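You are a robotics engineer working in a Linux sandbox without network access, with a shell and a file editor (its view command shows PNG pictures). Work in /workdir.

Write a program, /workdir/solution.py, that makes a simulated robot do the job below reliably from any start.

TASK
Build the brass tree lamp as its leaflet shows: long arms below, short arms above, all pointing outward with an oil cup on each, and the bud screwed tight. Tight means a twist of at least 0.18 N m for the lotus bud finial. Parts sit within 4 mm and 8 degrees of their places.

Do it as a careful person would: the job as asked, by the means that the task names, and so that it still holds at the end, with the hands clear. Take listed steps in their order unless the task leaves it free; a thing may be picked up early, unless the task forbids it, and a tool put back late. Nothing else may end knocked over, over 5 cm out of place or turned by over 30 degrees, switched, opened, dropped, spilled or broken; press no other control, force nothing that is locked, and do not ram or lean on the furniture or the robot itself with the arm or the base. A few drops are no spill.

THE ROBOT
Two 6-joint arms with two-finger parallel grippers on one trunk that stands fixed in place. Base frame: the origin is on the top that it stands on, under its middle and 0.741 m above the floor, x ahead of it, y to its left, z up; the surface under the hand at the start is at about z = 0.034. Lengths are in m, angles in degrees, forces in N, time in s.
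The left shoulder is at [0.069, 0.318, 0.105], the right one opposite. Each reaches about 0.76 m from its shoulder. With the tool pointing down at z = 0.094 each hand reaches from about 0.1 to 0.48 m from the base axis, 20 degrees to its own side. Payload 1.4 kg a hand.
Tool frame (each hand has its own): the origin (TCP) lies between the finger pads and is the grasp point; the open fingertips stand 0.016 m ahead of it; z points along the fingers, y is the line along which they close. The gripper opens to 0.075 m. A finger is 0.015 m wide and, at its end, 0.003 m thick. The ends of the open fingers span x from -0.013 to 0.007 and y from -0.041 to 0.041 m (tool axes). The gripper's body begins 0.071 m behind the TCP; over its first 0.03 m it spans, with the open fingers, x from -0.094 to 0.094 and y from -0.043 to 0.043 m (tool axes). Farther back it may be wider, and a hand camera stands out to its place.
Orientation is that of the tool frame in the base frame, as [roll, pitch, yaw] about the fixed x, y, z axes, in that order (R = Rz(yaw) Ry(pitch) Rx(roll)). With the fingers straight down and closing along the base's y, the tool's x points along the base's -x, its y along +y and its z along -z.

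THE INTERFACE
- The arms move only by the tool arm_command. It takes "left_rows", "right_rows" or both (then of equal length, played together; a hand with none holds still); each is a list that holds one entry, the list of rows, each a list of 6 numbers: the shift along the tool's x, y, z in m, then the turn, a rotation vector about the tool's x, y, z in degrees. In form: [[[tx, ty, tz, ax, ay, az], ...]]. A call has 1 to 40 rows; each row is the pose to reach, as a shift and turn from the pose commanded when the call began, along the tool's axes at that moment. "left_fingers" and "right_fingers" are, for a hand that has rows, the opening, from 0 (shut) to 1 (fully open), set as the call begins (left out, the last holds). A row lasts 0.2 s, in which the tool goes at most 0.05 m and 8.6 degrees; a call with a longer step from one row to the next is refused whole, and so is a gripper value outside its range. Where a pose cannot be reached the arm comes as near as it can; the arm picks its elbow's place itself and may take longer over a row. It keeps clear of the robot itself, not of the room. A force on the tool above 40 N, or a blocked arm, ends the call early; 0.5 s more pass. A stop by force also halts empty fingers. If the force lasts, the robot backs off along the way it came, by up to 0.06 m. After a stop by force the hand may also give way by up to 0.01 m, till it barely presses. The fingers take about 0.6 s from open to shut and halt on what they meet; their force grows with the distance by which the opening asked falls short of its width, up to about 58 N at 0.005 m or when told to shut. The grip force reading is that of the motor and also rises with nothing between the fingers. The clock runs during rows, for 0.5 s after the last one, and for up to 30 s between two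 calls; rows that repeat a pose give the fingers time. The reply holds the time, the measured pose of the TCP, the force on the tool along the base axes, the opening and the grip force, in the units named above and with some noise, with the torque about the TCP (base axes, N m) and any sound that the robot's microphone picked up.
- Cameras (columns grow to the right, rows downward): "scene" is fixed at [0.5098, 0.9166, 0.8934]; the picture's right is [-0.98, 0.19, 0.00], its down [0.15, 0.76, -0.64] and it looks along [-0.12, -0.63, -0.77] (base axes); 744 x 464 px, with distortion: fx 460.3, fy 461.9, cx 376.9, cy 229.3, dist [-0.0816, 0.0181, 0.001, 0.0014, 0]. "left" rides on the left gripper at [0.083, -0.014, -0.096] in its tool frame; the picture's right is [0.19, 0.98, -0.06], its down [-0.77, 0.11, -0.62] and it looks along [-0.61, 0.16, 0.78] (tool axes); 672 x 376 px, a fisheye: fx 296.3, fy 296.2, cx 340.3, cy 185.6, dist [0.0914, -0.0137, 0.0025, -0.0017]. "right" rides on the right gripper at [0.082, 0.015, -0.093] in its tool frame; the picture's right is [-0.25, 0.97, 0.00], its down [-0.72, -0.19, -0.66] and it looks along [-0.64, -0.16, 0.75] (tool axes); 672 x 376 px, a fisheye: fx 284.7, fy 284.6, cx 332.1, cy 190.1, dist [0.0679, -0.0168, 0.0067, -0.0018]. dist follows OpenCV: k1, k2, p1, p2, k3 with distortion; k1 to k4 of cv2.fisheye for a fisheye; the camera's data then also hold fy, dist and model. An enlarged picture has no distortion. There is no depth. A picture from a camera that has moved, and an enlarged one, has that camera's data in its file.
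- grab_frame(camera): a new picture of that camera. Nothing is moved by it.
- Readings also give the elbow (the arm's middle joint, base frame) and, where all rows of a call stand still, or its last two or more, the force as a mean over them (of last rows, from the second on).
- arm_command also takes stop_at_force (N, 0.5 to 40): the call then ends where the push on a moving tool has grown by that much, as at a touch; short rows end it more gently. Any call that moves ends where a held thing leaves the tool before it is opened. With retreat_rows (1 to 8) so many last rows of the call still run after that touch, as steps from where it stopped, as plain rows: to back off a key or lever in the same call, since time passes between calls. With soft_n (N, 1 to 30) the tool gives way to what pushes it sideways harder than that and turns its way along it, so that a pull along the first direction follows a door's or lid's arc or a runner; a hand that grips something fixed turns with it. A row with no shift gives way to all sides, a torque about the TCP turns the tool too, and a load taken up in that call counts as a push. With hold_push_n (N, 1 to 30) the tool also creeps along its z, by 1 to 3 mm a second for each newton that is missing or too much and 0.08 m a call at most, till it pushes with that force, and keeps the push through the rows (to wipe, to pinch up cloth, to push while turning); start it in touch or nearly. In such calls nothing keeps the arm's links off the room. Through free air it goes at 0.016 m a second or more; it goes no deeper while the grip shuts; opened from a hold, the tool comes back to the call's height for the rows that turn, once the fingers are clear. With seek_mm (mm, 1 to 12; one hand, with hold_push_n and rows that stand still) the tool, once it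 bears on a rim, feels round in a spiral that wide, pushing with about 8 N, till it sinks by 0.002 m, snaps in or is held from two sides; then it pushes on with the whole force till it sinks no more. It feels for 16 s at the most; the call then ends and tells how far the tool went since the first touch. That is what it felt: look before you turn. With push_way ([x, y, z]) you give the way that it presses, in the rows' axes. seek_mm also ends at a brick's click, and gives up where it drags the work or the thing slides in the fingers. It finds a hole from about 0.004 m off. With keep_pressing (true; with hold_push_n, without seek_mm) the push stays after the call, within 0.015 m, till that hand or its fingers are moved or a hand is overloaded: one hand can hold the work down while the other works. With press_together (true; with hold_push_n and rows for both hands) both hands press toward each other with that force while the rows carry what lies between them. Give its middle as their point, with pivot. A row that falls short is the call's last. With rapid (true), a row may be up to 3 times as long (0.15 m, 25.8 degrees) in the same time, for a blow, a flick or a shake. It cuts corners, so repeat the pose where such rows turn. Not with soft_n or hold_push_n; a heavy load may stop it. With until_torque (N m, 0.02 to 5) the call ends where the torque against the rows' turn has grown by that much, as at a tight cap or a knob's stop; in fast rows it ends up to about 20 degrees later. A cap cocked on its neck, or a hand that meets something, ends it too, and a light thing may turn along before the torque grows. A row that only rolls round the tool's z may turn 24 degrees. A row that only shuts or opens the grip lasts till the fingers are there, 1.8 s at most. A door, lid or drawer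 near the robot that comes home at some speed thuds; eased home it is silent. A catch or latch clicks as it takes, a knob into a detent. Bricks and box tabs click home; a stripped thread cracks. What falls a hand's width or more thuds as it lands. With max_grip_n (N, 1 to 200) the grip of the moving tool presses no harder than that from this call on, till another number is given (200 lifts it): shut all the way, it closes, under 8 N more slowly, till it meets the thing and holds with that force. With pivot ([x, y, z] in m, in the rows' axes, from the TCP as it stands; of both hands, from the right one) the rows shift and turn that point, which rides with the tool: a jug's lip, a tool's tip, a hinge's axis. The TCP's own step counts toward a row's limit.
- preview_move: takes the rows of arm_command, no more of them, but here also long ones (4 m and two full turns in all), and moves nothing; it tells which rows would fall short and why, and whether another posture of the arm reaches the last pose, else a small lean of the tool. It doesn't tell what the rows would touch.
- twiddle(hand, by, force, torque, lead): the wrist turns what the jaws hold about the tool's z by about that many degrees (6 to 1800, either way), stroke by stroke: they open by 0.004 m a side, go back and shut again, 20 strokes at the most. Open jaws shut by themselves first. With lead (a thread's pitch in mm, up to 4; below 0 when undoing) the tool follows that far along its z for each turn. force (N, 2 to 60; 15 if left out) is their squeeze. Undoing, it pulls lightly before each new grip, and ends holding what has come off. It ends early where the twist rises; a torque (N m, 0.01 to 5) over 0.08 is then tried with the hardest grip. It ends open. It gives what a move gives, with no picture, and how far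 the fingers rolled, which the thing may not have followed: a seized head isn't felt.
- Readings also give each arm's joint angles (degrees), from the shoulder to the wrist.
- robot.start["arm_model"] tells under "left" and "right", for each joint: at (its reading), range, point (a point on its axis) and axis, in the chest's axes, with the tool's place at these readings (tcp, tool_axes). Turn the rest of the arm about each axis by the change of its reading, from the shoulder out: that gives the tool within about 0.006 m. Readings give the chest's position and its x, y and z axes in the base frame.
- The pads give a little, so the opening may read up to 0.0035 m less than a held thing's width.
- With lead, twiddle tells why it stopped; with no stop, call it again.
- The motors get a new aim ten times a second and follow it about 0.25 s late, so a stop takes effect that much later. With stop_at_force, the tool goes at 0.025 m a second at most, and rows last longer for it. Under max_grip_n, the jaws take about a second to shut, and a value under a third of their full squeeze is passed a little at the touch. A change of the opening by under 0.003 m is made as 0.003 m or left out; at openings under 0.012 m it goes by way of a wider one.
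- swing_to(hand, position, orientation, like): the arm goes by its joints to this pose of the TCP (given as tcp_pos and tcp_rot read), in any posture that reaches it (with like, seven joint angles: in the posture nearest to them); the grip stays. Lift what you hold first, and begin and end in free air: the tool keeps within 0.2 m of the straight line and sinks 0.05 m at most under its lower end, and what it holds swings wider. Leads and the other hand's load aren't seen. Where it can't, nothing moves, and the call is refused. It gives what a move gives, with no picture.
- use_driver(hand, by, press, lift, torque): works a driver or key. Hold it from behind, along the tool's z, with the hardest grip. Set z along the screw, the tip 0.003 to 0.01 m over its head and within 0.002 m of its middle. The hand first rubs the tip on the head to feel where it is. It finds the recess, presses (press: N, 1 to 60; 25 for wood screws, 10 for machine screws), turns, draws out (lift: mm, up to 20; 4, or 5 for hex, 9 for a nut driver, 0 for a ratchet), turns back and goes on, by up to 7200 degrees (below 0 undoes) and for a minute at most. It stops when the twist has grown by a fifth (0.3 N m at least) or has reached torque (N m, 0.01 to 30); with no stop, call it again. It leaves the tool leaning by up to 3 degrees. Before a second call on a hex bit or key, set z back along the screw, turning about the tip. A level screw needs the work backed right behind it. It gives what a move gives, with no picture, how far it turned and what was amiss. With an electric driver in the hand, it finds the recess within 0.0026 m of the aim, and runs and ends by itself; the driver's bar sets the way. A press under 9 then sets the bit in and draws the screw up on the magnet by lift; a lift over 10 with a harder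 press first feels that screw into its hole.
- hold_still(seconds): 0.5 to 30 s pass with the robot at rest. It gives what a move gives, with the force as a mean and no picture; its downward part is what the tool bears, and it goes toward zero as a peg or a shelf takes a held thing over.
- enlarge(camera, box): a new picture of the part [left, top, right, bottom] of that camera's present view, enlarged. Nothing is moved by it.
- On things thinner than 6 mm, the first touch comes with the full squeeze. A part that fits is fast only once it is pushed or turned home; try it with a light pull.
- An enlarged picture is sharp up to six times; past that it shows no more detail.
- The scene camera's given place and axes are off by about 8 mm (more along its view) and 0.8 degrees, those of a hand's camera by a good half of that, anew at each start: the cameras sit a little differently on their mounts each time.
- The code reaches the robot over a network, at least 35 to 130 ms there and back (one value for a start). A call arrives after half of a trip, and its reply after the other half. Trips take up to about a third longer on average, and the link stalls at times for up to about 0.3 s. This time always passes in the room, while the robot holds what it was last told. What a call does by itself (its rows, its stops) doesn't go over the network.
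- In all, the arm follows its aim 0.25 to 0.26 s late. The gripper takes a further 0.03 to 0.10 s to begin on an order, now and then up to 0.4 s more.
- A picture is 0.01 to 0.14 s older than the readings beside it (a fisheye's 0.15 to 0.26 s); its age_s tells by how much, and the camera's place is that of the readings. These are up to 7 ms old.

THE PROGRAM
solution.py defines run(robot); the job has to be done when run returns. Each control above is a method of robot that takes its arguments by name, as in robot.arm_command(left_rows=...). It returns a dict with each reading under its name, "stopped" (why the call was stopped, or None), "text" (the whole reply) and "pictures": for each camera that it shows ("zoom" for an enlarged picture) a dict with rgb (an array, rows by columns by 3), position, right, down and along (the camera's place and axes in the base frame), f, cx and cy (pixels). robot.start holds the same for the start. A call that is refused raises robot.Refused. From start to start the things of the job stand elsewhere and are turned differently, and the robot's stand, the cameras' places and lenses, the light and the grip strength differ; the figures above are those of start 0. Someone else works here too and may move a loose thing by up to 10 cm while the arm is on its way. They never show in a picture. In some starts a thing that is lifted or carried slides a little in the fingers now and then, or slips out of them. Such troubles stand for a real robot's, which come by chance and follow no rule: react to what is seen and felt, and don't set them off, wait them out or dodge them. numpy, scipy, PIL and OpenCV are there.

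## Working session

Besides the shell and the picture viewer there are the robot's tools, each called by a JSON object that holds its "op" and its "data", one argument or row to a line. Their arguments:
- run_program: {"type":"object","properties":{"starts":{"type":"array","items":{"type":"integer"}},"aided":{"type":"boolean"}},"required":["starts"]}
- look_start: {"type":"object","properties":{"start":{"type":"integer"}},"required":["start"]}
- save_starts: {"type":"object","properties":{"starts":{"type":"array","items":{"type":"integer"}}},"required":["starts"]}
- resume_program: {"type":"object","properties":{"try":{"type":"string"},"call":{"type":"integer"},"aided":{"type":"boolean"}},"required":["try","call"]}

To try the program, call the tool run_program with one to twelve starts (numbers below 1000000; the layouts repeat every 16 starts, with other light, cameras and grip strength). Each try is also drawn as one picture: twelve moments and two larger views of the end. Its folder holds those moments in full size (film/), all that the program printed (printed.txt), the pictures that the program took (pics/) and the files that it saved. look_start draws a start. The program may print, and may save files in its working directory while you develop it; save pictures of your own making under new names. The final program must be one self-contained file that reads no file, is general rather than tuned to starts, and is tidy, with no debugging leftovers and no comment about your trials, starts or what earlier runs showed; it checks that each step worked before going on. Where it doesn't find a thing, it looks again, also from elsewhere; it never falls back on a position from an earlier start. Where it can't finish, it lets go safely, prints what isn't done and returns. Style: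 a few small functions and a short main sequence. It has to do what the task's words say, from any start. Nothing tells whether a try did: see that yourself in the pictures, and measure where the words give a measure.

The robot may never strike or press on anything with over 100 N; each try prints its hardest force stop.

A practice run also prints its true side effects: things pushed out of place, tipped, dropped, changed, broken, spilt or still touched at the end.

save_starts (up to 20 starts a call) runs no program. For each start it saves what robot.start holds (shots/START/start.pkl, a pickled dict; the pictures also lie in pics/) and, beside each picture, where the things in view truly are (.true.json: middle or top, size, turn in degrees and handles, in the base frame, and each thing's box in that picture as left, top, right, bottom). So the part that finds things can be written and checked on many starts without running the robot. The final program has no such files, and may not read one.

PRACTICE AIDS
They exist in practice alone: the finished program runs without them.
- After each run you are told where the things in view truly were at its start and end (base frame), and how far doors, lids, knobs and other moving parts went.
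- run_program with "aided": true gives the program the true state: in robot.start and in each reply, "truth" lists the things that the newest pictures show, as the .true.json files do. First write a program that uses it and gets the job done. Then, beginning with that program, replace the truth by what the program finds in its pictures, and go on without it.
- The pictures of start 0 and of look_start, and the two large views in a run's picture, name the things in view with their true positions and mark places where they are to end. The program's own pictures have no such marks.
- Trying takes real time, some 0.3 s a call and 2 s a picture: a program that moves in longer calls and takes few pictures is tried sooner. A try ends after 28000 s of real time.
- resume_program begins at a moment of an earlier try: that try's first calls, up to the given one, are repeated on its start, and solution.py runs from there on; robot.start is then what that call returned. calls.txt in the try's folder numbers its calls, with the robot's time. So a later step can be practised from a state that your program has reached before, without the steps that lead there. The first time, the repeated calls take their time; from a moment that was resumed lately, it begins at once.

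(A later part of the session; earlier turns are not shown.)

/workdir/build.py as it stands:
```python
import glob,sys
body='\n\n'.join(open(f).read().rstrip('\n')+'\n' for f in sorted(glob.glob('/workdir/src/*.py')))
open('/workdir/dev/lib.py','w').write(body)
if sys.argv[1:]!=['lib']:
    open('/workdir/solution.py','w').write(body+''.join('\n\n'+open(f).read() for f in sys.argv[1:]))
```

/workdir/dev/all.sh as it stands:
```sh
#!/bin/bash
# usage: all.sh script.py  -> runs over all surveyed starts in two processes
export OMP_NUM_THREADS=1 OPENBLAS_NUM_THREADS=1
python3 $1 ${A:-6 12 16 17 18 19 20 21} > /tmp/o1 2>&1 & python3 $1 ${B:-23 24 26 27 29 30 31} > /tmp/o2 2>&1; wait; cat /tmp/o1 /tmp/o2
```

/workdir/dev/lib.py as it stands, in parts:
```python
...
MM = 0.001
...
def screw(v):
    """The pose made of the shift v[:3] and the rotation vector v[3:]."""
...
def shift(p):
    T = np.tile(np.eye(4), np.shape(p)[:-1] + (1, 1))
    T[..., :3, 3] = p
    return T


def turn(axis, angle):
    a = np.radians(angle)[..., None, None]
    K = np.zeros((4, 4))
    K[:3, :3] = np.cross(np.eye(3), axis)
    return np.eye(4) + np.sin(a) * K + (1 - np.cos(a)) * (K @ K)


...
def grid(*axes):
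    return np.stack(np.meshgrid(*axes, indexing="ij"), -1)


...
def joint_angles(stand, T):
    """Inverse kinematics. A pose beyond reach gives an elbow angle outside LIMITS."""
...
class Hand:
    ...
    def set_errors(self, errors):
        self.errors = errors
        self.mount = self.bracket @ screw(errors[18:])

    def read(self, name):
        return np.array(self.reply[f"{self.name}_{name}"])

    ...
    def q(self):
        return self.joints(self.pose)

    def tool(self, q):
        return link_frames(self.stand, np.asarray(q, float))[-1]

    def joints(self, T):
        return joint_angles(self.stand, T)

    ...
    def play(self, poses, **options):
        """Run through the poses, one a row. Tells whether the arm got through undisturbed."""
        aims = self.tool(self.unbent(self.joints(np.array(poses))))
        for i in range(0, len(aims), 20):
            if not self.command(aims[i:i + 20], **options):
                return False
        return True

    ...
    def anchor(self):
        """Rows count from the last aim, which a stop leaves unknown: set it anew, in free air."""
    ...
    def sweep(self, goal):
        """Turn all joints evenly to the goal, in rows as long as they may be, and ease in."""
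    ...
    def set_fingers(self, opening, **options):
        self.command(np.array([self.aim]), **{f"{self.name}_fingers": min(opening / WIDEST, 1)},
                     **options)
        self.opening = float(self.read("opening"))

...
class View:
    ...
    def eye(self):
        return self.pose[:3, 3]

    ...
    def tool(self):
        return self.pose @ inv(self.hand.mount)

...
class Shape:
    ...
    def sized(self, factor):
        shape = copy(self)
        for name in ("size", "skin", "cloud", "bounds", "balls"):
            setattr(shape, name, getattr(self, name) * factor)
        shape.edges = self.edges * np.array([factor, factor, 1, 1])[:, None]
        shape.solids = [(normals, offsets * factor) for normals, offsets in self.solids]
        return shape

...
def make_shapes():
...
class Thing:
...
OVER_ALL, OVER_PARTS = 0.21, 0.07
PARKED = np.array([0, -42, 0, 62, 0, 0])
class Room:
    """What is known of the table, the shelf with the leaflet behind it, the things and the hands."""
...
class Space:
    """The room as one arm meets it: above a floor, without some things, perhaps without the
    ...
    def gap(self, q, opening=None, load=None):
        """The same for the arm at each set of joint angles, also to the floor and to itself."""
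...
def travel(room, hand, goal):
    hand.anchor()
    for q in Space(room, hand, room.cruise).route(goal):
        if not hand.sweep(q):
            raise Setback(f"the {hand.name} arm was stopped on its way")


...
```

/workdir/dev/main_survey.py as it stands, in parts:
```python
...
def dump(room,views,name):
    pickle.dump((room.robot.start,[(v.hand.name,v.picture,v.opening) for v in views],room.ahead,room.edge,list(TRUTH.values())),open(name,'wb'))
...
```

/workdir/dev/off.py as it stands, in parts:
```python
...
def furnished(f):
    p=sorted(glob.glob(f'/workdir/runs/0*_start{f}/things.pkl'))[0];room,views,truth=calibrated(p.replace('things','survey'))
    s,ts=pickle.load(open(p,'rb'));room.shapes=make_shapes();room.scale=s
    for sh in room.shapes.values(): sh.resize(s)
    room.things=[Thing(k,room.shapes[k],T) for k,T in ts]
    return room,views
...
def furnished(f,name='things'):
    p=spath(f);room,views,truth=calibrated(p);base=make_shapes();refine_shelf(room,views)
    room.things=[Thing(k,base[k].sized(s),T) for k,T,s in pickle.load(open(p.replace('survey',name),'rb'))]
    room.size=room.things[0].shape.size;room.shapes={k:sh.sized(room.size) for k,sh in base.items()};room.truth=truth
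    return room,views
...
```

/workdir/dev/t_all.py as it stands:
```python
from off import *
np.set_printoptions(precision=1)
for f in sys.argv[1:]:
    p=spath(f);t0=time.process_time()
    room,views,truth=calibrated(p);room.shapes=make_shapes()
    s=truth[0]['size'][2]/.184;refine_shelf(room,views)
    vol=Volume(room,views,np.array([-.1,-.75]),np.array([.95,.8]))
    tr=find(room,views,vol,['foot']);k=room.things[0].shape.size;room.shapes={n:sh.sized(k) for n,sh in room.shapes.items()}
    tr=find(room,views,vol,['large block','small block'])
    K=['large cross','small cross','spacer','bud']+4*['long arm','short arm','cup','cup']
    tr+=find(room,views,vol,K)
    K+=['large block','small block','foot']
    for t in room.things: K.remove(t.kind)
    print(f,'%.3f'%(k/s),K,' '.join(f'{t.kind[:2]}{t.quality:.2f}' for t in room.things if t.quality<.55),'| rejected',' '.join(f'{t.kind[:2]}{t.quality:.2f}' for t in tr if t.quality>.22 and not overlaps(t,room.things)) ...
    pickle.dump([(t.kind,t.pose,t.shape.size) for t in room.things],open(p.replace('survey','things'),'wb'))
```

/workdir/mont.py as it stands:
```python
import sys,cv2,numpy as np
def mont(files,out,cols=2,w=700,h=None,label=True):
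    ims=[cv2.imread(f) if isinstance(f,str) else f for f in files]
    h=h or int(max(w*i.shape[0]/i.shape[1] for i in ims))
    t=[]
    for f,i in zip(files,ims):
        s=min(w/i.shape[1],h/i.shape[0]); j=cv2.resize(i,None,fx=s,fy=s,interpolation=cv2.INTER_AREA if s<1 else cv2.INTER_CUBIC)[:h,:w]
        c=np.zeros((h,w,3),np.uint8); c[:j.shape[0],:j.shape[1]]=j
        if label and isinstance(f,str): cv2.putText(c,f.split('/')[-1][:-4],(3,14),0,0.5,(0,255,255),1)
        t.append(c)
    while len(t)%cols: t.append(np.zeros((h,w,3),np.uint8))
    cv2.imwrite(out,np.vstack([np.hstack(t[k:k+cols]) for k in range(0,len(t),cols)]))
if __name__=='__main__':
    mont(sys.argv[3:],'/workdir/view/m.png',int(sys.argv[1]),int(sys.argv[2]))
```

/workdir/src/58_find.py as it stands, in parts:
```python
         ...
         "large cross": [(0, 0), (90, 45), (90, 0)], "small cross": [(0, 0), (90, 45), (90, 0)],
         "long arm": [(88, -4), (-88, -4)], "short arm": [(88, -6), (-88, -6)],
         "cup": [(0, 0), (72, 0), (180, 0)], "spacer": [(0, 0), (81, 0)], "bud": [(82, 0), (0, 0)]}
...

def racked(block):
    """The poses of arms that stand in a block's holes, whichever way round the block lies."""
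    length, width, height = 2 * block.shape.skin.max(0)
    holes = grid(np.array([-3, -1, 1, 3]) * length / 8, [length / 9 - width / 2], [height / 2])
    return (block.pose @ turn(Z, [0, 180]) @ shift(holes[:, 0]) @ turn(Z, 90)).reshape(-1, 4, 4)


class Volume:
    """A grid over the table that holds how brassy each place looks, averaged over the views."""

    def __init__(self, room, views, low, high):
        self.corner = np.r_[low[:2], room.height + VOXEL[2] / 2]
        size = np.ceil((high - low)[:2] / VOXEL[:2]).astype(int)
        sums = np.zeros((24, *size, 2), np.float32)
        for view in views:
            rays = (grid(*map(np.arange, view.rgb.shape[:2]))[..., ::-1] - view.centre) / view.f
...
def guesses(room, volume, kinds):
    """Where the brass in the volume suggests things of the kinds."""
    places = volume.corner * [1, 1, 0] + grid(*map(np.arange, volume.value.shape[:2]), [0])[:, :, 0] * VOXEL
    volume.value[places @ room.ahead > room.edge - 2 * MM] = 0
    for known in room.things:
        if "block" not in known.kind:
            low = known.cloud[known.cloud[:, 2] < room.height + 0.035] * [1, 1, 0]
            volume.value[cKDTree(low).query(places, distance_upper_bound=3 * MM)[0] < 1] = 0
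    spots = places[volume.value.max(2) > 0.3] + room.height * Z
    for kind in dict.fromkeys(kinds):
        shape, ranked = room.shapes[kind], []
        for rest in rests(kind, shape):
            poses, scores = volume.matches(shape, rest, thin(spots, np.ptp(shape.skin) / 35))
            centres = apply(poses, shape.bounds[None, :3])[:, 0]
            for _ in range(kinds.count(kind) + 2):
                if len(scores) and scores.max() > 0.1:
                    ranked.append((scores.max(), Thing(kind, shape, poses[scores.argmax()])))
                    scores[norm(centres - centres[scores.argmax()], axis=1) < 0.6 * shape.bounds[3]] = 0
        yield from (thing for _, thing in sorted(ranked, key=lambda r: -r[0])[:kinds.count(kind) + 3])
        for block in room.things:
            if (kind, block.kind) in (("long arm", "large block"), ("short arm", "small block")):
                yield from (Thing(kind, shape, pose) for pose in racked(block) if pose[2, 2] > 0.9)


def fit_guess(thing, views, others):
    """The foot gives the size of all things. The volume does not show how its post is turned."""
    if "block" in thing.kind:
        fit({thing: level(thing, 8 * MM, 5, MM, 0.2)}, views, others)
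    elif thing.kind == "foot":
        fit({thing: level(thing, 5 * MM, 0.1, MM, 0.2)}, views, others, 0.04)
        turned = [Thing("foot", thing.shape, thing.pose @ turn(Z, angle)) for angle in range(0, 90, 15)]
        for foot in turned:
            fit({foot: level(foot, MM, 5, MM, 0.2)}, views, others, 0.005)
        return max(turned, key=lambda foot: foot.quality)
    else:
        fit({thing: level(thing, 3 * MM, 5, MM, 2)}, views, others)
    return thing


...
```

View /workdir/view/m.png

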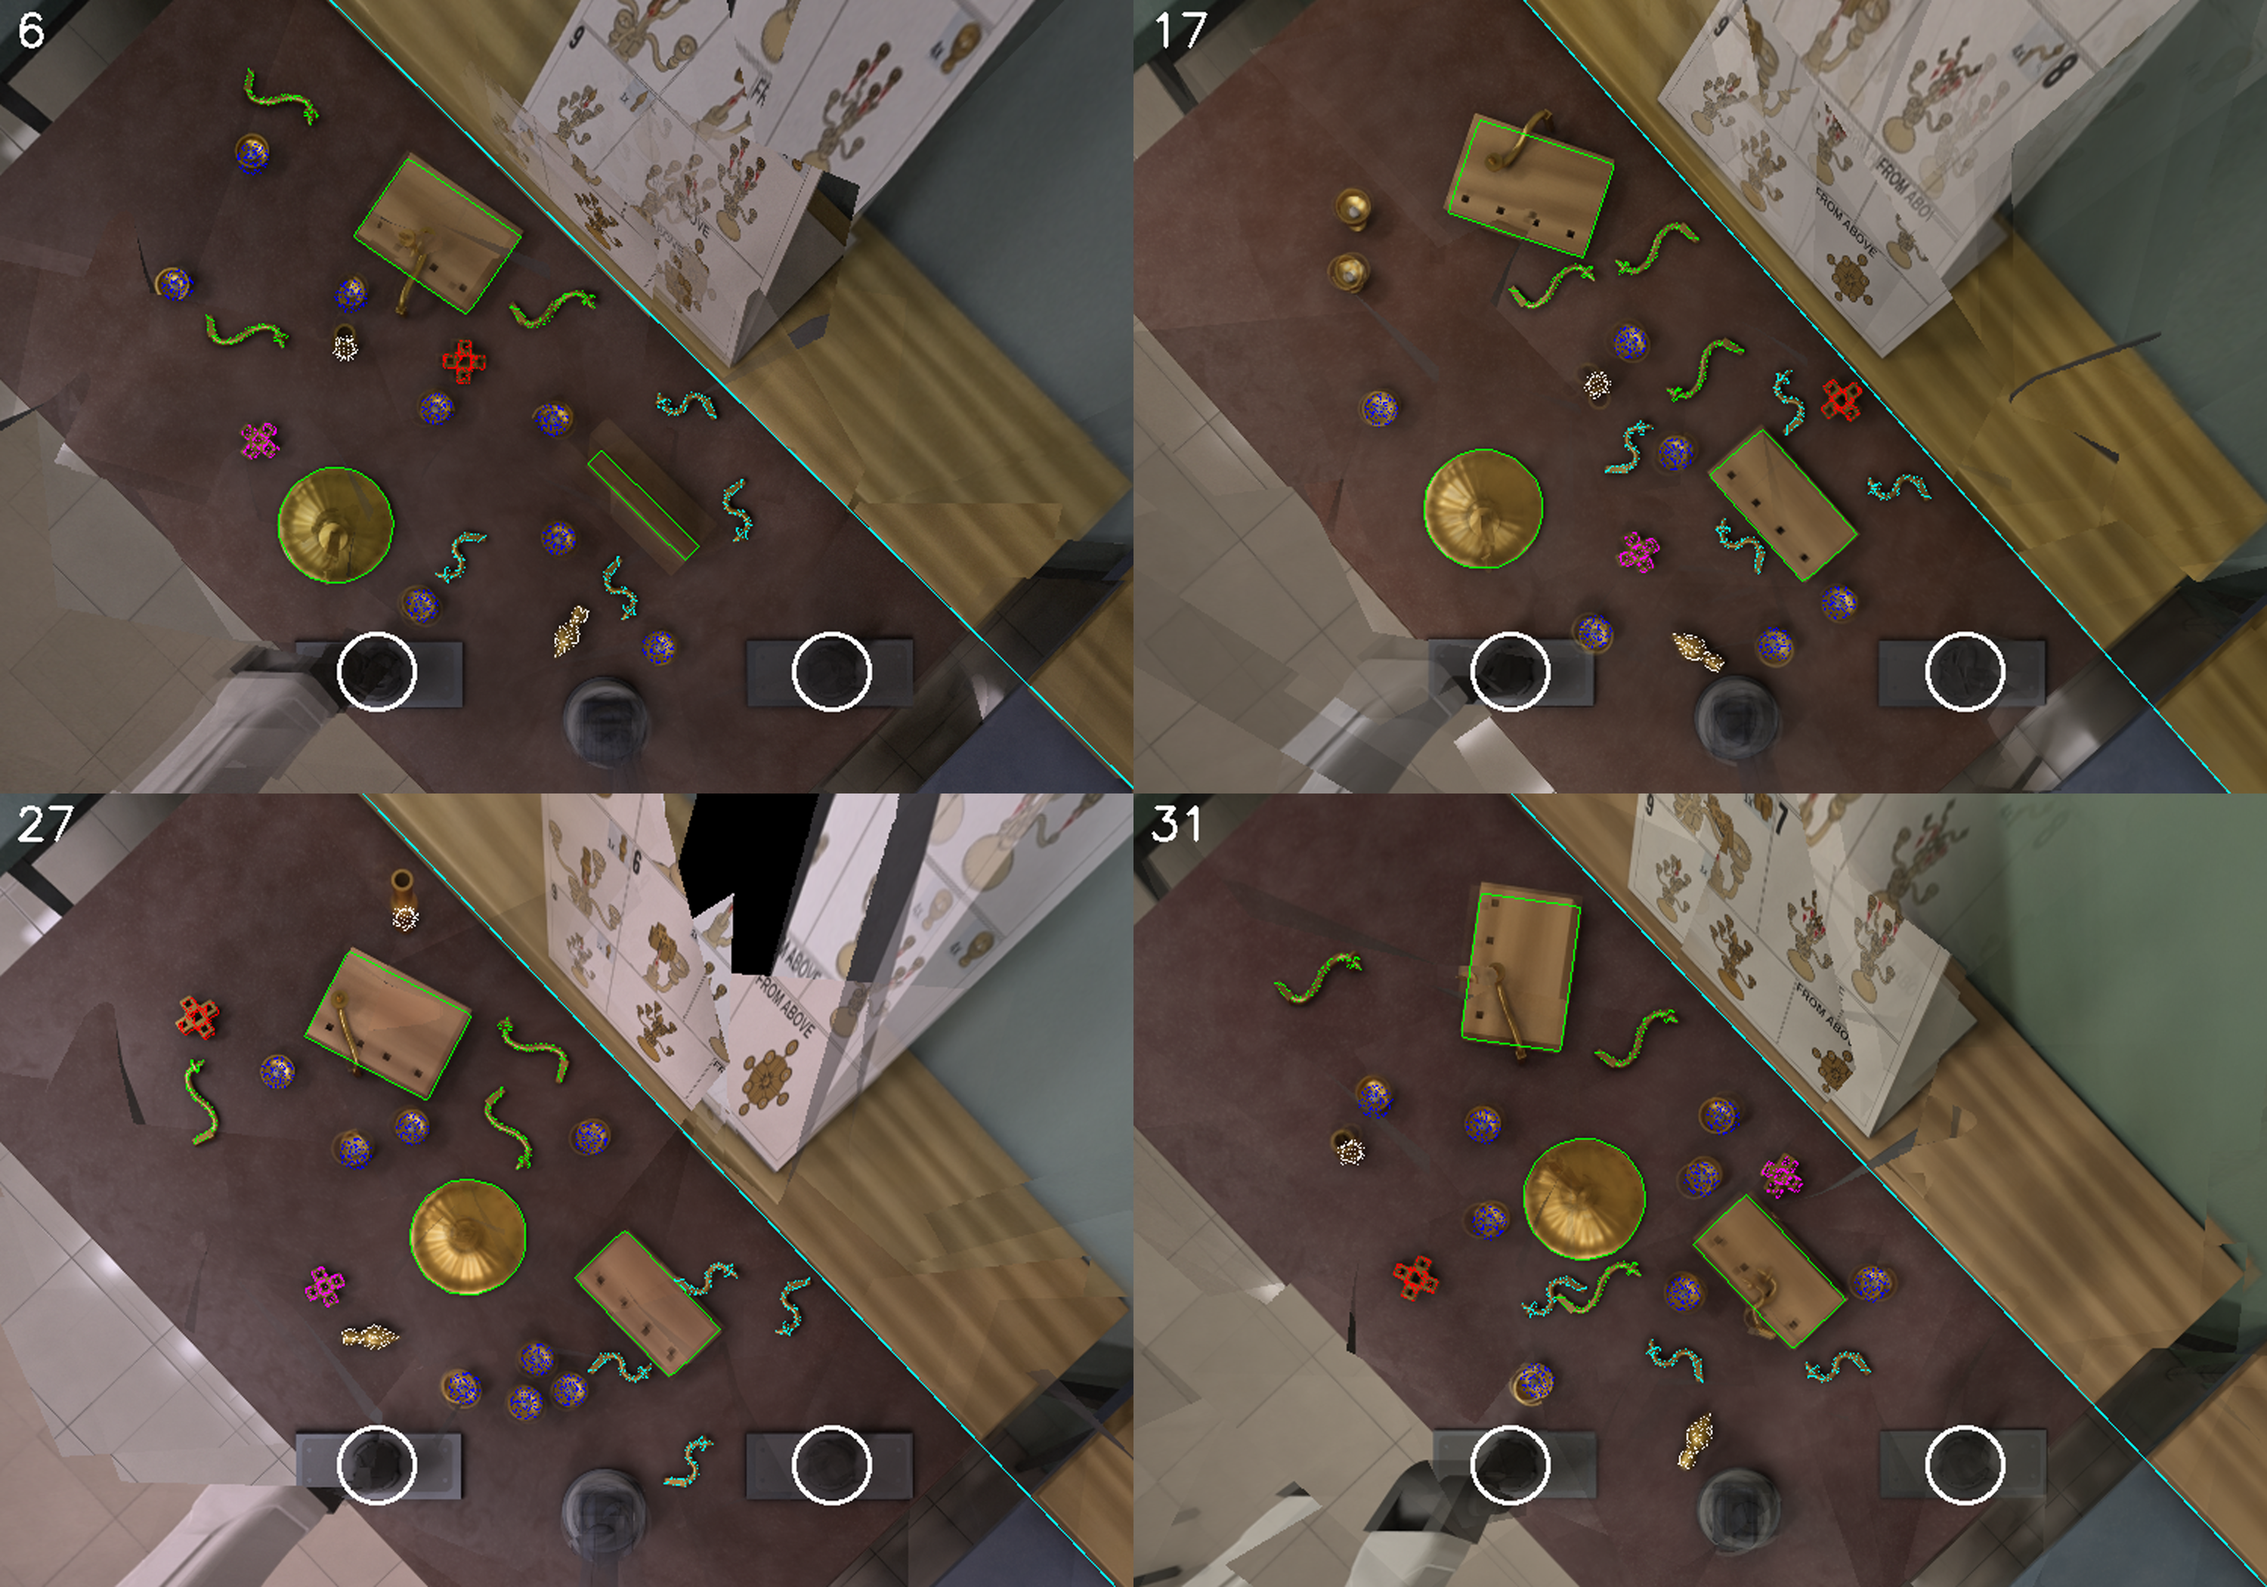

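```bash
cd /workdir && python3 - <<'E'
import re
p='src/58_find.py';s=open(p).read()
s=s.replace('"long arm": [(88, -4), (-88, -4)], "short arm": [(88, -6), (-88, -6)]','"long arm": [(88, -4), (-88, -4), (0, 0)], "short arm": [(88, -6), (-88, -6), (0, 0)]')
s=s[:s.index('def racked')]+s[s.index('class Volume'):]
a=s.index('        for block in room.things:\n            if (kind');b=s.index('\n\ndef fit_guess')
s=s[:a]+s[b:]
open(p,'w').write(s)
E
python3 build.py lib; cd dev; cat > mkcache.py <<'E'
from off import *
for f in sys.argv[1:]:
    room,views=furnished(f)
    pickle.dump(dict(height=room.height,ahead=room.ahead,edge=room.edge,size=room.size,things=[(t.kind,t.pose) for t in room.things],hands=[(h.errors,h.grey,h.table_hue) for h in room.hands],start={k:(v if k!='pictures' else v) for k,v in room.robot.start.items()}),open(f'/workdir/cache/{f}.pkl','wb'))
E
mkdir -p ../cache; ./all.sh mkcache.py; ls -la ../cache
cat > prelude.py <<'E'
import time,pickle,os,sys
np.set_printoptions(precision=2,suppress=True,linewidth=200)
def restore(robot,f=None):
    c=pickle.load(open(f"/workdir/cache/{f or os.getcwd().split('start')[-1]}.pkl",'rb'))
    if robot.start is None: robot.start=c['start']
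    room=Room(robot);room.height,room.ahead,room.edge,room.size=c['height'],c['ahead'],c['edge'],c['size'];room.cruise=OVER_PARTS
    room.shapes={k:s.sized(room.size) for k,s in make_shapes().items()}
    room.things=[Thing(k,room.shapes[k],T) for k,T in c['things']]
    for h,(e,g,t) in zip(room.hands,c['hands']): h.set_errors(e);h.grey,h.table_hue=g,t
    return room
def rise(room):
    for hand in room.hands:
        hand.anchor();hand.sweep(hand.q + [0, -12, -12, 10, 0, 0]);hand.sweep([hand.q[0], *PARKED[1:]])
    for hand in room.hands: travel(room,hand,PARKED)
E
cat > main_x.py <<'E'
def run(robot):
    room=restore(robot);rise(room);h=room.hands[0];log=[]
    P=grid(np.arange(.2,.5,.01),np.arange(0,.5,.01),[room.height+.018]).reshape(-1,3)
    P=P[(np.abs(norm((P-h.stand[:3,3])[:,:2],axis=1)-.38)<.05)&(P@room.ahead-room.edge>-.55)]
    hd=np.degrees(np.arctan2(*(P-h.stand[:3,3]).T[1::-1]))
    T=shift(P)@turn(Z,hd)@turn(Y,180)
    sp=Space(room,h,-.1);T=T[sp.gap(h.joints(T),0.01).argmax()];print(T[:3,3])
    h.set_fingers(0.013)
    H=shift([0,0,.075])@T
    travel(room,h,h.joints(H))
    def go(G,tag,n=1):
        h.play([G]*n);log.append((tag,G,h.pose,h.aim,h.reading,h.read('ft_force'),h.read('torque'),h.read('joint angles'),h.reply['time_s']))
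    for ax in range(3):
        for d in [*np.arange(0,4.1,.5),*np.arange(3.5,-.1,-.5)]: go(shift(np.eye(3)[ax]*d*MM)@H,f'step{ax}')
    for z in [55,35,20,10,6,4,3,2,1,0,-1,-2,-3,-4,-5,-6,-7,-8,-6,-4,-2,0,2,4,10,30]: go(shift([0,0,z*MM])@T,'press',3)
    print(h.reply['text'])
    pickle.dump((log,H,T),open('log.pkl','wb'))
E
cd ..; python3 build.py dev/prelude.py dev/main_x.py; cd dev; (./all.sh t_all.py > /tmp/tall.txt 2>&1 &)
```

```text
total 37568
drwxr-xr-x  2 agent agent    4096 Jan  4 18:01 .
drwxr-xr-x 10 agent agent    4096 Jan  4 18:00 ..
-rw-r--r--  1 agent agent 2563652 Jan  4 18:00 12.pkl
-rw-r--r--  1 agent agent 2563484 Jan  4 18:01 16.pkl
-rw-r--r--  1 agent agent 2563170 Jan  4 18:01 17.pkl
-rw-r--r--  1 agent agent 2563646 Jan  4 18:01 18.pkl
-rw-r--r--  1 agent agent 2563493 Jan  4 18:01 19.pkl
-rw-r--r--  1 agent agent 2563666 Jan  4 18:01 20.pkl
-rw-r--r--  1 agent agent 2563658 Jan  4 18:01 21.pkl
-rw-r--r--  1 agent agent 2563659 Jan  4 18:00 23.pkl
-rw-r--r--  1 agent agent 2563660 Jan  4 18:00 24.pkl
-rw-r--r--  1 agent agent 2563655 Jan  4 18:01 26.pkl
-rw-r--r--  1 agent agent 2563498 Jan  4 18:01 27.pkl
-rw-r--r--  1 agent agent 2563481 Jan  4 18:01 29.pkl
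-rw-r--r--  1 agent agent 2563323 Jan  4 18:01 30.pkl
-rw-r--r--  1 agent agent 2563333 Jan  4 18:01 31.pkl
-rw-r--r--  1 agent agent 2563494 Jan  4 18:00 6.pkl
```

{"op": "run_program", "data": {
  "starts": [16,18],
  "aided": true
}}

```text
start 16: the program ran to its end; ended at 94 s after 88 calls; force stops 0; side effects: none; picture: runs/018_start16/film.png
truly, at the start (base frame, m): lamp foot middle [0.319, 0.349, 0.085], turned 19.0 degrees; large cross middle [0.415, 0.595, 0.009], turned 20.0 degrees; long lamp arm middle [0.628, 0.572, 0.006], turned 69.0 degrees; oil cup middle [0.475, 0.224, 0.014], turned -151.0 degrees; long lamp arm middle [0.616, 0.156, 0.006], turned 148.0 degrees; oil cup middle [0.417, 0.186, 0.014], turned -111.0 degrees; long lamp arm middle [0.745, 0.245, 0.006], turned -116.0 degrees; oil cup middle [0.373, 0.519, 0.014], turned -30.0 degrees; long lamp arm middle [0.513, 0.407, 0.006], turned -26.0 degrees; oil cup middle [0.437, 0.307, 0.014], turned 30.0 degrees; small cross middle [0.526, -0.016, 0.009], turned 84.0 degrees; short lamp arm middle [0.536, 0.101, 0.006], turned -119.0 degrees; oil cup middle [0.358, 0.135, 0.014], turned 150.0 degrees; short lamp arm middle [0.417, 0.088, 0.006], turned -34.0 degrees; oil cup middle [0.207, 0.055, 0.014], turned -95.0 degrees; short lamp arm middle [0.218, -0.166, 0.006], turned 58.0 degrees
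truly, at the end (base frame, m): lamp foot middle [0.319, 0.349, 0.085], turned 19.0 degrees; large cross middle [0.415, 0.595, 0.009], turned 20.0 degrees; long lamp arm middle [0.628, 0.572, 0.006], turned 69.0 degrees; oil cup middle [0.475, 0.224, 0.014], turned -151.0 degrees; long lamp arm middle [0.616, 0.156, 0.006], turned 148.0 degrees; oil cup middle [0.417, 0.186, 0.014], turned -111.0 degrees; long lamp arm middle [0.745, 0.245, 0.006], turned -116.0 degrees; oil cup middle [0.373, 0.519, 0.014], turned -30.0 degrees; long lamp arm middle [0.513, 0.407, 0.006], turned -26.0 degrees; oil cup middle [0.437, 0.307, 0.014], turned 30.0 degrees; small cross middle [0.526, -0.016, 0.009], turned 84.0 degrees; short lamp arm middle [0.536, 0.101, 0.006], turned -119.0 degrees; oil cup middle [0.358, 0.135, 0.014], turned 150.0 degrees; short lamp arm middle [0.417, 0.088, 0.006], turned -34.0 degrees; short lamp arm middle [0.218, -0.166, 0.006], turned 58.0 degrees; short lamp arm middle [0.164, 0.14, 0.006], turned 140.0 degrees
[0.42 0.47 0.02]
time_s: 93.5
left_tcp_pos: [0.4182, 0.4812, 0.0461]
left_tcp_rot: [177.7, 5.4, -157.1]
left_ft_force: [0.5, 0.5, 0.6]
left_mean force: [0.13, -0.18, -0.6]
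left_torque: [0.02, -0.01, -0.05]
left_opening: 0.0128
left_grip_force: 0.1
left_joint angles: [-25.7, 35.1, 0.0, 75.9, 63.6, 92.0, -2.8]
left_elbow: [0.2149, 0.3741, 0.321]
right_tcp_pos: [0.2623, -0.301, 0.3809]
right_tcp_rot: [-172.7, 68.2, -172.1]
right_ft_force: [-0.6, 0.5, 0.4]
right_mean force: [0.0, -0.25, 0.52]
right_torque: [0.0, 0.02, 0.01]
right_opening: 0.0749
right_grip_force: 0.1
right_joint angles: [1.3, -40.6, 0.0, 90.0, 62.2, 91.3, -2.4]
right_elbow: [-0.0919, -0.3031, 0.306]
left joints allow a turn about the tool's z of: [120.0, -120.0]
chest position: [-0.0001, 0.0, 0.1052]
chest axes: [[1.0, 0.0, 0.0], [0.0, 1.0, 0.0], [0.0, 0.0, 1.0]]

start 18: the program ran to its end; ended at 94 s after 89 calls; force stops 0; side effects: none; picture: runs/018_start18/film.png
truly, at the start (base frame, m): lamp foot middle [0.367, 0.165, 0.081], turned 154.0 degrees; large cross middle [0.414, 0.357, 0.002], turned -107.0 degrees; long lamp arm middle [0.748, 0.378, -0.002], turned 165.0 degrees; oil cup middle [0.564, 0.579, 0.006], turned -90.0 degrees; long lamp arm middle [0.253, 0.416, -0.002], turned -170.0 degrees; oil cup middle [0.38, 0.523, 0.006], turned 87.0 degrees; oil cup middle [0.523, 0.365, 0.006], turned -96.0 degrees; long lamp arm middle [0.476, 0.229, -0.002], turned 38.0 degrees; oil cup middle [0.142, 0.234, 0.006], turned 69.0 degrees; small cross middle [0.293, 0.305, 0.002], turned 55.0 degrees; short lamp arm middle [0.544, 0.009, -0.001], turned 147.0 degrees; oil cup middle [0.114, 0.098, 0.006], turned -27.0 degrees; short lamp arm middle [0.505, 0.125, -0.001], turned -39.0 degrees; oil cup middle [0.073, -0.14, 0.006], turned 115.0 degrees; short lamp arm middle [0.359, -0.186, -0.001], turned 169.0 degrees; oil cup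 middle [0.297, -0.218, 0.006], turned -74.0 degrees
truly, at the end (base frame, m): lamp foot middle [0.367, 0.165, 0.081], turned 154.0 degrees; large cross middle [0.414, 0.357, 0.002], turned -107.0 degrees; long lamp arm middle [0.748, 0.378, -0.002], turned 165.0 degrees; oil cup middle [0.564, 0.579, 0.006], turned -90.0 degrees; long lamp arm middle [0.253, 0.416, -0.002], turned -170.0 degrees; oil cup middle [0.38, 0.523, 0.006], turned 87.0 degrees; long lamp arm middle [0.57, 0.509, -0.002], turned 76.0 degrees; oil cup middle [0.523, 0.365, 0.006], turned -96.0 degrees; long lamp arm middle [0.476, 0.229, -0.002], turned 38.0 degrees; oil cup middle [0.142, 0.234, 0.006], turned 69.0 degrees; small cross middle [0.293, 0.305, 0.002], turned 55.0 degrees; short lamp arm middle [0.544, 0.009, -0.001], turned 147.0 degrees; oil cup middle [0.114, 0.098, 0.006], turned -27.0 degrees; short lamp arm middle [0.505, 0.125, -0.001], turned -39.0 degrees; oil cup middle [0.073, -0.14, 0.006], turned 115.0 degrees; short lamp arm middle [0.359, -0.186, -0.001], turned 169.0 degrees
[0.32 0.06 0.01]
time_s: 94.1
left_tcp_pos: [0.3197, 0.0565, 0.0372]
left_tcp_rot: [179.3, 1.0, 135.0]
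left_ft_force: [0.4, -0.8, -0.5]
left_mean force: [0.15, 0.13, -0.35]
left_torque: [-0.02, 0.02, -0.02]
left_opening: 0.0126
left_grip_force: 0.0
left_joint angles: [43.6, 29.4, 0.0, 87.4, 62.1, 90.7, -1.4]
left_elbow: [0.168, 0.197, 0.3351]
right_tcp_pos: [0.2574, -0.3033, 0.3925]
right_tcp_rot: [179.6, 71.0, 176.8]
right_ft_force: [-0.3, -0.3, -0.3]
right_mean force: [-0.16, 0.45, -0.85]
right_torque: [-0.01, 0.01, 0.0]
right_opening: 0.075
right_grip_force: 0.1
right_joint angles: [3.4, -41.5, 0.0, 88.9, 61.7, 95.8, 2.2]
right_elbow: [-0.095, -0.309, 0.3029]
left joints allow a turn about the tool's z of: [120.0, -120.0]
chest position: [0.0, 0.0001, 0.105]
chest axes: [[1.0, 0.0, 0.0], [0.0, 1.0, 0.0], [0.0, 0.0, 1.0]]
```

```bash
cd /workdir/dev && cat > a.py <<'E'
from off import *
S=shift([.06,.3,0])
for f in sys.argv[2:]:
    log,H,T=pickle.load(open(f'../runs/018_start{f}/log.pkl','rb'))
    for tag,G,P,aim,rd,F,Tq,q,t in log:
        if tag in sys.argv[1]:
            O=T if tag=='press' else H
            print(tag,(G-O)[:3,3]*1e3,(P-O)[:3,3]*1e3,'dq',joint_angles(S,aim)-joint_angles(S,rd),F)
E
python3 a.py step0,step2,press 16;python3 a.py step1,press 18
```

```text
step0 [0. 0. 0.] [1.21 1.08 3.21] dq [-0.06  0.04  0.75 -0.31  0.03 -0.12] [ 0.7  0.  -0.3]
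step0 [0.5 0.  0. ] [1.12 0.8  2.85] dq [-0.06  0.12  0.52 -0.27  0.02 -0.12] [ 0.7  0.3 -0.5]
step0 [1. 0. 0.] [1.11 0.42 1.96] dq [-0.04  0.32  0.    0.06  0.02 -0.2 ] [-1.1 -0.2 -0.2]
step0 [1.5 0.  0. ] [1.13 0.7  1.03] dq [-0.1   0.19 -0.04  0.02  0.01 -0.17] [-1.4 -2.3 -1.3]
step0 [2. 0. 0.] [2.77 0.75 0.78] dq [-0.03  0.01  0.21  0.05  0.01 -0.19] [-1.6 -1.4 -1.5]
step0 [2.5 0.  0. ] [2.77 0.75 0.78] dq [-0.06  0.14  0.    0.13  0.01 -0.22] [-2.1 -1.  -0.1]
step0 [3. 0. 0.] [2.77 0.75 0.78] dq [-0.09  0.27 -0.21  0.21  0.01 -0.25] [-2.   0.1 -1.9]
step0 [3.5 0.  0. ] [3.26 1.05 0.47] dq [-0.13  0.24 -0.23  0.27  0.01 -0.29] [-1.5 -1.4 -0.6]
step0 [4. 0. 0.] [3.26 1.05 0.47] dq [-0.16  0.37 -0.44  0.35  0.01 -0.32] [-1.9 -0.8 -1.2]
step0 [3.5 0.  0. ] [3.26 1.05 0.47] dq [-0.13  0.24 -0.23  0.27  0.01 -0.29] [-1.8  0.   0.1]
step0 [3. 0. 0.] [3.26 1.05 0.47] dq [-0.1   0.11 -0.02  0.19  0.01 -0.26] [-1.9 -0.1 -0.6]
step0 [2.5 0.  0. ] [3.16 1.05 0.77] dq [-0.07  0.    0.22  0.05  0.01 -0.24] [-0.8 -0.7 -0.2]
step0 [2. 0. 0.] [2.29 0.45 0.06] dq [-0.01 -0.04  0.09  0.02  0.01 -0.28] [-2.3 -0.4 -0.5]
step0 [1.5 0.  0. ] [ 1.24  0.43 -0.75] dq [-0.05 -0.12 -0.01 -0.   -0.   -0.21] [0.2 0.3 0.4]
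step0 [1. 0. 0.] [ 1.24  0.43 -0.65] dq [-0.02 -0.24  0.22 -0.1  -0.   -0.18] [ 0.8 -0.9 -0.8]
step0 [0.5 0.  0. ] [ 1.24  0.52 -0.55] dq [-0.   -0.38  0.47 -0.21 -0.   -0.17] [ 0.5 -0.4  0.3]
step0 [0. 0. 0.] [-0.8  -0.2  -0.46] dq [-0.01 -0.13  0.05 -0.24 -0.01 -0.17] [1.5 0.8 0.1]
step2 [0. 0. 0.] [-0.71 -0.29 -0.3 ] dq [ 0.02 -0.03 -0.06 -0.13  0.01 -0.25] [1.5 0.  0.3]
step2 [0.  0.  0.5] [-0.71 -0.29 -0.3 ] dq [ 0.02 -0.02 -0.19 -0.01  0.01 -0.25] [ 1.8  0.  -0.3]
step2 [0. 0. 1.] [-0.71 -0.29 -0.3 ] dq [ 0.02 -0.01 -0.32  0.11  0.01 -0.25] [ 0.9  0.  -0.4]
step2 [0.  0.  1.5] [-0.91  0.08  0.26] dq [-0.04  0.11 -0.48  0.25  0.02 -0.31] [1.7 0.7 0.4]
step2 [0. 0. 2.] [-0.05 -0.37  1.42] dq [ 0.07  0.05 -0.22  0.15  0.01 -0.2 ] [1.  0.3 0.3]
step2 [0.  0.  2.5] [ 0.04 -0.08  2.37] dq [ 0.03  0.1  -0.17  0.16  0.02 -0.23] [-0.7 -0.5 -0.2]
step2 [0. 0. 3.] [ 0.04 -0.08  2.37] dq [ 0.03  0.11 -0.31  0.28  0.02 -0.23] [-0.8 -0.2 -0.5]
step2 [0.  0.  3.5] [ 0.9  -0.16  3.29] dq [ 0.1   0.13 -0.2   0.36  0.03 -0.26] [0.7 0.4 0.3]
step2 [0. 0. 4.] [ 1.08 -0.25  4.38] dq [ 0.12  0.08  0.01  0.19  0.03 -0.24] [-1.4  0.5 -0.7]
step2 [0.  0.  3.5] [1.67 0.43 4.83] dq [ 0.06 -0.07  0.48 -0.03  0.03 -0.2 ] [-1.9 -1.3 -0.8]
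step2 [0. 0. 3.] [0.9  0.13 3.62] dq [ 0.06 -0.05  0.25 -0.02  0.02 -0.2 ] [-0.2  1.2  0.8]
step2 [0.  0.  2.5] [0.8  0.03 3.72] dq [ 0.06 -0.03  0.35 -0.15  0.02 -0.2 ] [ 0.5  0.4 -0.1]
step2 [0. 0. 2.] [-0.06 -0.56  2.05] dq [ 0.1  -0.05  0.07 -0.14  0.01 -0.27] [1.1 0.3 0.7]
step2 [0.  0.  1.5] [-0.25 -0.38  1.95] dq [ 0.06 -0.04  0.14 -0.22  0.01 -0.21] [-0.1 -0.1 -0.2]
step2 [0. 0. 1.] [-0.25 -0.38  1.95] dq [ 0.06 -0.05  0.27 -0.34  0.01 -0.21] [-0.8 -0.3  0.1]
step2 [0.  0.  0.5] [-0.91 -0.68 -0.06] dq [ 0.06 -0.04 -0.12 -0.16 -0.   -0.21] [-0.8 -1.  -0.4]
step2 [0. 0. 0.] [-0.72 -0.29 -0.2 ] dq [ 0.02 -0.03 -0.04 -0.15  0.01 -0.25] [ 0.2  0.2 -0.8]
press [ 0.  0. 55.] [-0.4  -0.47 54.27] dq [ 0.06 -0.32  0.26 -0.37 -0.01 -0.2 ] [1.8 1.  0.2]
press [ 0.  0. 35.] [ 0.17 -0.09 35.36] dq [ 0.05 -0.25  0.45 -0.42  0.   -0.22] [0.9 0.8 0.5]
press [ 0.  0. 20.] [-1.16 -1.19 20.23] dq [ 0.11  0.16 -0.25 -0.13  0.01 -0.25] [0.9 1.  0.1]
press [ 0.  0. 10.] [-1.91 -1.03 10.73] dq [ 0.03  0.42 -0.54 -0.    0.01 -0.23] [0.6 0.6 0.8]
press [0. 0. 6.] [-1.12 -0.54  7.45] dq [ 0.02  0.44 -0.37  0.01  0.02 -0.24] [ 0.3 -0.1  0.2]
press [0. 0. 4.] [-1.3  -0.64  5.1 ] dq [ 0.02  0.37 -0.36 -0.04  0.02 -0.24] [-1.7 -0.2 -0.8]
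press [0. 0. 3.] [-1.78 -0.65  3.85] dq [-0.01  0.36 -0.42 -0.06  0.01 -0.27] [0.4 0.8 0.6]
press [0. 0. 2.] [-1.28 -0.26  2.91] dq [-0.03  0.32 -0.32 -0.02  0.02 -0.29] [-0.2 -0.3  1. ]
press [0. 0. 1.] [-0.9  -0.35  2.57] dq [ 0.01  0.39 -0.25 -0.06  0.02 -0.25] [0.  0.2 0.4]
press [0. 0. 0.] [-0.88 -0.25  0.25] dq [-0.    0.1  -0.13 -0.09  0.01 -0.26] [-1.5 -0.5  0.1]
press [ 0.  0. -1.] [-0.68 -0.24 -0.64] dq [ 0.01  0.07 -0.05 -0.14  0.01 -0.25] [-0.1 -0.6  0.9]
press [ 0.  0. -2.] [-0.49 -0.43 -1.18] dq [ 0.05  0.17 -0.09 -0.1   0.01 -0.22] [0.2 0.6 1.1]
press [ 0.  0. -3.] [-1.27 -0.55 -2.33] dq [ 0.01  0.24 -0.25 -0.1   0.01 -0.25] [ 0.5 -0.8  0.9]
press [ 0.  0. -4.] [-0.98 -0.45 -2.87] dq [ 0.02  0.29 -0.22 -0.09  0.02 -0.24] [0.3 0.6 2.4]
press [ 0.  0. -5.] [-0.98 -0.45 -2.87] dq [ 0.02  0.35 -0.07 -0.29  0.02 -0.24] [-0.2  0.   2.4]
press [ 0.  0. -6.] [-1.05  0.12 -3.33] dq [-0.06  0.23  0.22 -0.57  0.01 -0.23] [-1.2 -0.3  3.4]
press [ 0.  0. -7.] [-1.24  0.31 -3.53] dq [-0.1   0.3   0.3  -0.72  0.01 -0.26] [-0.3  1.1  6.4]
press [ 0.  0. -8.] [-1.24  0.31 -3.53] dq [-0.1   0.36  0.44 -0.92  0.01 -0.26] [-0.3  0.5  6.1]
press [ 0.  0. -6.] [-1.24  0.4  -3.43] dq [-0.11  0.24  0.19 -0.55  0.01 -0.27] [-0.8 -0.3  6.2]
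press [ 0.  0. -4.] [-1.15  0.21 -2.83] dq [-0.08  0.16 -0.01 -0.27  0.01 -0.25] [1.4 1.3 3.3]
press [ 0.  0. -2.] [-0.08  1.   -1.46] dq [-0.12  0.12 -0.05  0.1   0.03 -0.28] [-1.2 -0.1 -0.7]
press [0. 0. 0.] [0.5  1.59 0.09] dq [-0.16  0.02  0.04  0.22  0.04 -0.32] [-0.8 -1.7 -0.5]
press [0. 0. 2.] [-0.27  1.1   1.  ] dq [-0.14 -0.13 -0.03  0.14  0.02 -0.31] [-0.5 -0.3 -1.2]
press [0. 0. 4.] [-0.48  0.81  2.9 ] dq [-0.12 -0.06 -0.17  0.2   0.02 -0.28] [-0.2 -0.9  0. ]
press [ 0.  0. 10.] [-0.61  0.43  8.48] dq [-0.08 -0.01 -0.35  0.33  0.02 -0.24] [-0.5 -1.5 -1. ]
press [ 0.  0. 30.] [-0.78  0.06 28.02] dq [-0.04  0.08 -0.6   0.49  0.01 -0.21] [0.5 0.5 0.6]
step1 [0. 0. 0.] [-0.17  0.74 -0.75] dq [-0.08 -0.26  0.15 -0.29  0.05 -0.09] [ 0.3 -0.7  0.2]
step1 [0.  0.5 0. ] [-0.67  1.04 -0.54] dq [-0.01 -0.2   0.11 -0.31  0.05 -0.02] [ 2.  -0.8 -0.3]
step1 [0. 1. 0.] [-0.67  1.04 -0.54] dq [ 0.04 -0.29  0.23 -0.35  0.05  0.03] [ 1.6 -1.   0.4]
step1 [0.  1.5 0. ] [-0.28  1.43 -0.44] dq [ 0.02 -0.37  0.38 -0.41  0.05  0.01] [ 1.4 -1.5 -0.2]
step1 [0. 2. 0.] [-0.28  1.43 -0.44] dq [ 0.07 -0.45  0.5  -0.45  0.05  0.06] [ 1.3 -0.9  0.9]
step1 [0.  2.5 0. ] [-0.48  3.   -1.02] dq [-0.05 -0.24  0.06 -0.22  0.05  0.14] [ 1.4 -0.5  0.6]
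step1 [0. 3. 0.] [-0.29  3.1  -0.72] dq [-0.03 -0.24  0.14 -0.2   0.06  0.16] [ 1.3 -1.4 -0.2]
step1 [0.  3.5 0. ] [-0.69  4.09 -0.51] dq [-0.05 -0.08 -0.04 -0.17  0.06  0.24] [ 0.8 -0.9  0.7]
step1 [0. 4. 0.] [-0.69  4.18 -0.5 ] dq [-0.01 -0.25  0.19 -0.33  0.05  0.28] [ 1.4 -1.8  1.2]
step1 [0.  3.5 0. ] [-0.69  4.18 -0.5 ] dq [-0.06 -0.17  0.07 -0.29  0.05  0.23] [ 0.5 -1.2  0.3]
step1 [0. 3. 0.] [-0.69  3.79 -0.71] dq [-0.06 -0.05 -0.13 -0.11  0.06  0.13] [-0.1  0.8 -1.5]
step1 [0.  2.5 0. ] [-0.69  3.79 -0.71] dq [-0.11  0.03 -0.26 -0.07  0.06  0.08] [-0.2  0.5 -0.5]
step1 [0. 2. 0.] [-1.09  2.91 -0.52] dq [-0.02  0.03 -0.22 -0.11  0.05  0.07] [-0.8  0.8 -1.2]
step1 [0.  1.5 0. ] [-0.99  2.81 -0.42] dq [-0.07  0.08 -0.27 -0.11  0.05  0.02] [-0.2 -0.4  0.2]
step1 [0. 1. 0.] [-0.3   1.44  0.15] dq [-0.05  0.02 -0.02 -0.11  0.06  0.04] [ 0.2  0.9 -0.4]
step1 [0.  0.5 0. ] [-0.2   0.65  0.33] dq [-0.02  0.06 -0.01 -0.05  0.06 -0.03] [-0.2  0.4 -0.6]
step1 [0. 0. 0.] [-0.2   0.65  0.33] dq [-0.07  0.14 -0.14 -0.01  0.06 -0.08] [-1.2  0.7 -0.5]
press [ 0.  0. 55.] [-0.66  0.62 56.61] dq [-0.02  0.25 -0.01 -0.25  0.06 -0.12] [0.1 1.2 0.6]
press [ 0.  0. 35.] [-0.31  0.4  36.96] dq [-0.03  0.19  0.16 -0.36  0.06 -0.14] [-0.1 -0.1  1.6]
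press [ 0.  0. 20.] [-0.71  0.37 21.22] dq [ 0.02  0.23 -0.07 -0.16  0.06 -0.09] [-0.3  0.2  0.9]
press [ 0.  0. 10.] [-0.6   0.65 11.59] dq [-0.02  0.28 -0.07 -0.22  0.06 -0.13] [-0.2  0.3  0.9]
press [0. 0. 6.] [-0.85  0.45  8.18] dq [ 0.02  0.33 -0.   -0.33  0.06 -0.09] [0.9 0.  0.9]
press [0. 0. 4.] [-0.71  0.74  4.88] dq [-0.02  0.09  0.04 -0.33  0.05 -0.13] [ 0.2 -0.4  0.6]
press [0. 0. 3.] [-0.4  -0.15  4.07] dq [ 0.04  0.01  0.21 -0.33  0.06 -0.07] [-0.2  0.6 -0.3]
press [0. 0. 2.] [-0.4  -0.15  4.07] dq [ 0.04  0.08  0.35 -0.53  0.06 -0.07] [-0.6  0.7  0.3]
press [0. 0. 1.] [-0.08 -0.15  1.85] dq [ 0.01  0.04  0.13 -0.18  0.06 -0.1 ] [-0.4 -0.2  1. ]
press [0. 0. 0.] [0.04 0.14 0.76] dq [-0.04 -0.03  0.21 -0.28  0.06 -0.05] [0.6 0.2 1. ]
press [ 0.  0. -1.] [-0.06  0.44  0.15] dq [-0.06  0.15  0.04 -0.19  0.06 -0.16] [ 1.2  0.4 -0.1]
press [ 0.  0. -2.] [-0.05  0.14 -0.55] dq [-0.02  0.13  0.15 -0.28  0.06 -0.13] [-0.4  0.2 -0.1]
press [ 0.  0. -3.] [-0.34  0.24 -1.15] dq [-0.01  0.21  0.11 -0.32  0.06 -0.12] [-0.4 -0.3  0.5]
press [ 0.  0. -4.] [-0.32  0.24 -2.45] dq [-0.01  0.1   0.2  -0.4   0.06 -0.12] [-0.7  0.7  2.8]
press [ 0.  0. -5.] [-0.42  0.24 -2.55] dq [ 0.    0.18  0.29 -0.57  0.06 -0.11] [ 1.9 -1.5  6. ]
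press [ 0.  0. -6.] [-0.02  0.63 -2.75] dq [-0.09  0.23  0.4  -0.73  0.06 -0.1 ] [-0.2 -1.9  7.4]
press [ 0.  0. -7.] [-0.41  0.24 -2.96] dq [ 0.    0.29  0.49 -0.89  0.06 -0.11] [0.3 0.4 7.1]
press [ 0.  0. -8.] [-0.41  0.33 -3.15] dq [-0.01  0.37  0.57 -1.04  0.06 -0.12] [ 1.4 -1.4 11.9]
press [ 0.  0. -6.] [-0.21  0.33 -2.85] dq [-0.04  0.21  0.4  -0.72  0.06 -0.05] [-0.5  0.2  5.7]
press [ 0.  0. -4.] [-0.52  0.04 -2.66] dq [ 0.03  0.08  0.17 -0.36  0.06 -0.07] [-0.1  1.   3.6]
press [ 0.  0. -2.] [ 0.07 -0.25 -1.96] dq [ 0.01 -0.05  0.08 -0.04  0.06 -0.1 ] [-0.6 -0.3  0. ]
press [0. 0. 0.] [-0.03 -0.55 -1.36] dq [ 0.05 -0.17 -0.05  0.22  0.06 -0.06] [ 0.   1.3 -0.6]
press [0. 0. 2.] [-0.05 -0.35  0.45] dq [ 0.03 -0.24 -0.    0.14  0.06 -0.08] [-0.3  0.4 -1.1]
press [0. 0. 4.] [-0.07 -0.25  1.96] dq [ 0.03 -0.35  0.03  0.12  0.05 -0.08] [ 0.7 -0.5 -0.9]
press [ 0.  0. 10.] [0.25 0.15 7.99] dq [-0.06 -0.34  0.01  0.12  0.05 -0.07] [-0.1 -0.1 -1.3]
press [ 0.  0. 30.] [-0.29 -0.31 27.84] dq [ 0.05 -0.3  -0.08  0.17  0.05 -0.06] [ 0.4 -0.8 -0.5]
```

```bash
cd /workdir/dev && cat /tmp/tall.txt; cat > main_x.py <<'E'
def run(robot):
    room=restore(robot);rise(room);h=room.hands[0];log={}
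    q0=h.joints(shift([.3,0.0,.15])@turn(Z,-30)@turn(Y,155))
    travel(room,h,q0);d=np.array([.12,.35,.45,.35,.35,.35]);rng=np.random.default_rng(1)
    alt=lambda n,k=1:np.repeat((-1.)**np.arange(n)*np.linspace(1,0,n),k)
    V={'plain':np.zeros(3),'1.6x10':1.6*alt(10),'2.5x10':2.5*alt(10),'4x16':4*alt(16),'1.6x8x2':1.6*alt(8,2),'2.5x20':2.5*alt(20)}
    for i in range(8):
        for n,w in V.items():
            G=shift(rng.uniform(-.008,.008,3))@h.tool(q0)@screw([0,0,0,*rng.uniform(-2,2,3)]);q=h.joints(G)
            h.play(h.tool(q+np.r_[0,w][:,None]*d));log.setdefault(n,[]).append(np.r_[(h.pose-G)[:3,3]*1e3,h.q-q])
            if n=='plain':
                a=q.copy()
                for k in range(4):
                    a+=.7*(q-h.q);h.play([h.tool(a)]);log.setdefault(f'servo{k}',[]).append(np.r_[(h.pose-G)[:3,3]*1e3,h.q-q])
    for n,v in log.items(): print(n,np.sqrt(np.mean(np.square(v),0)),np.mean(v,0)[:3])
E
cd ..; python3 build.py dev/prelude.py dev/main_x.py
```

```text
(no output)
```

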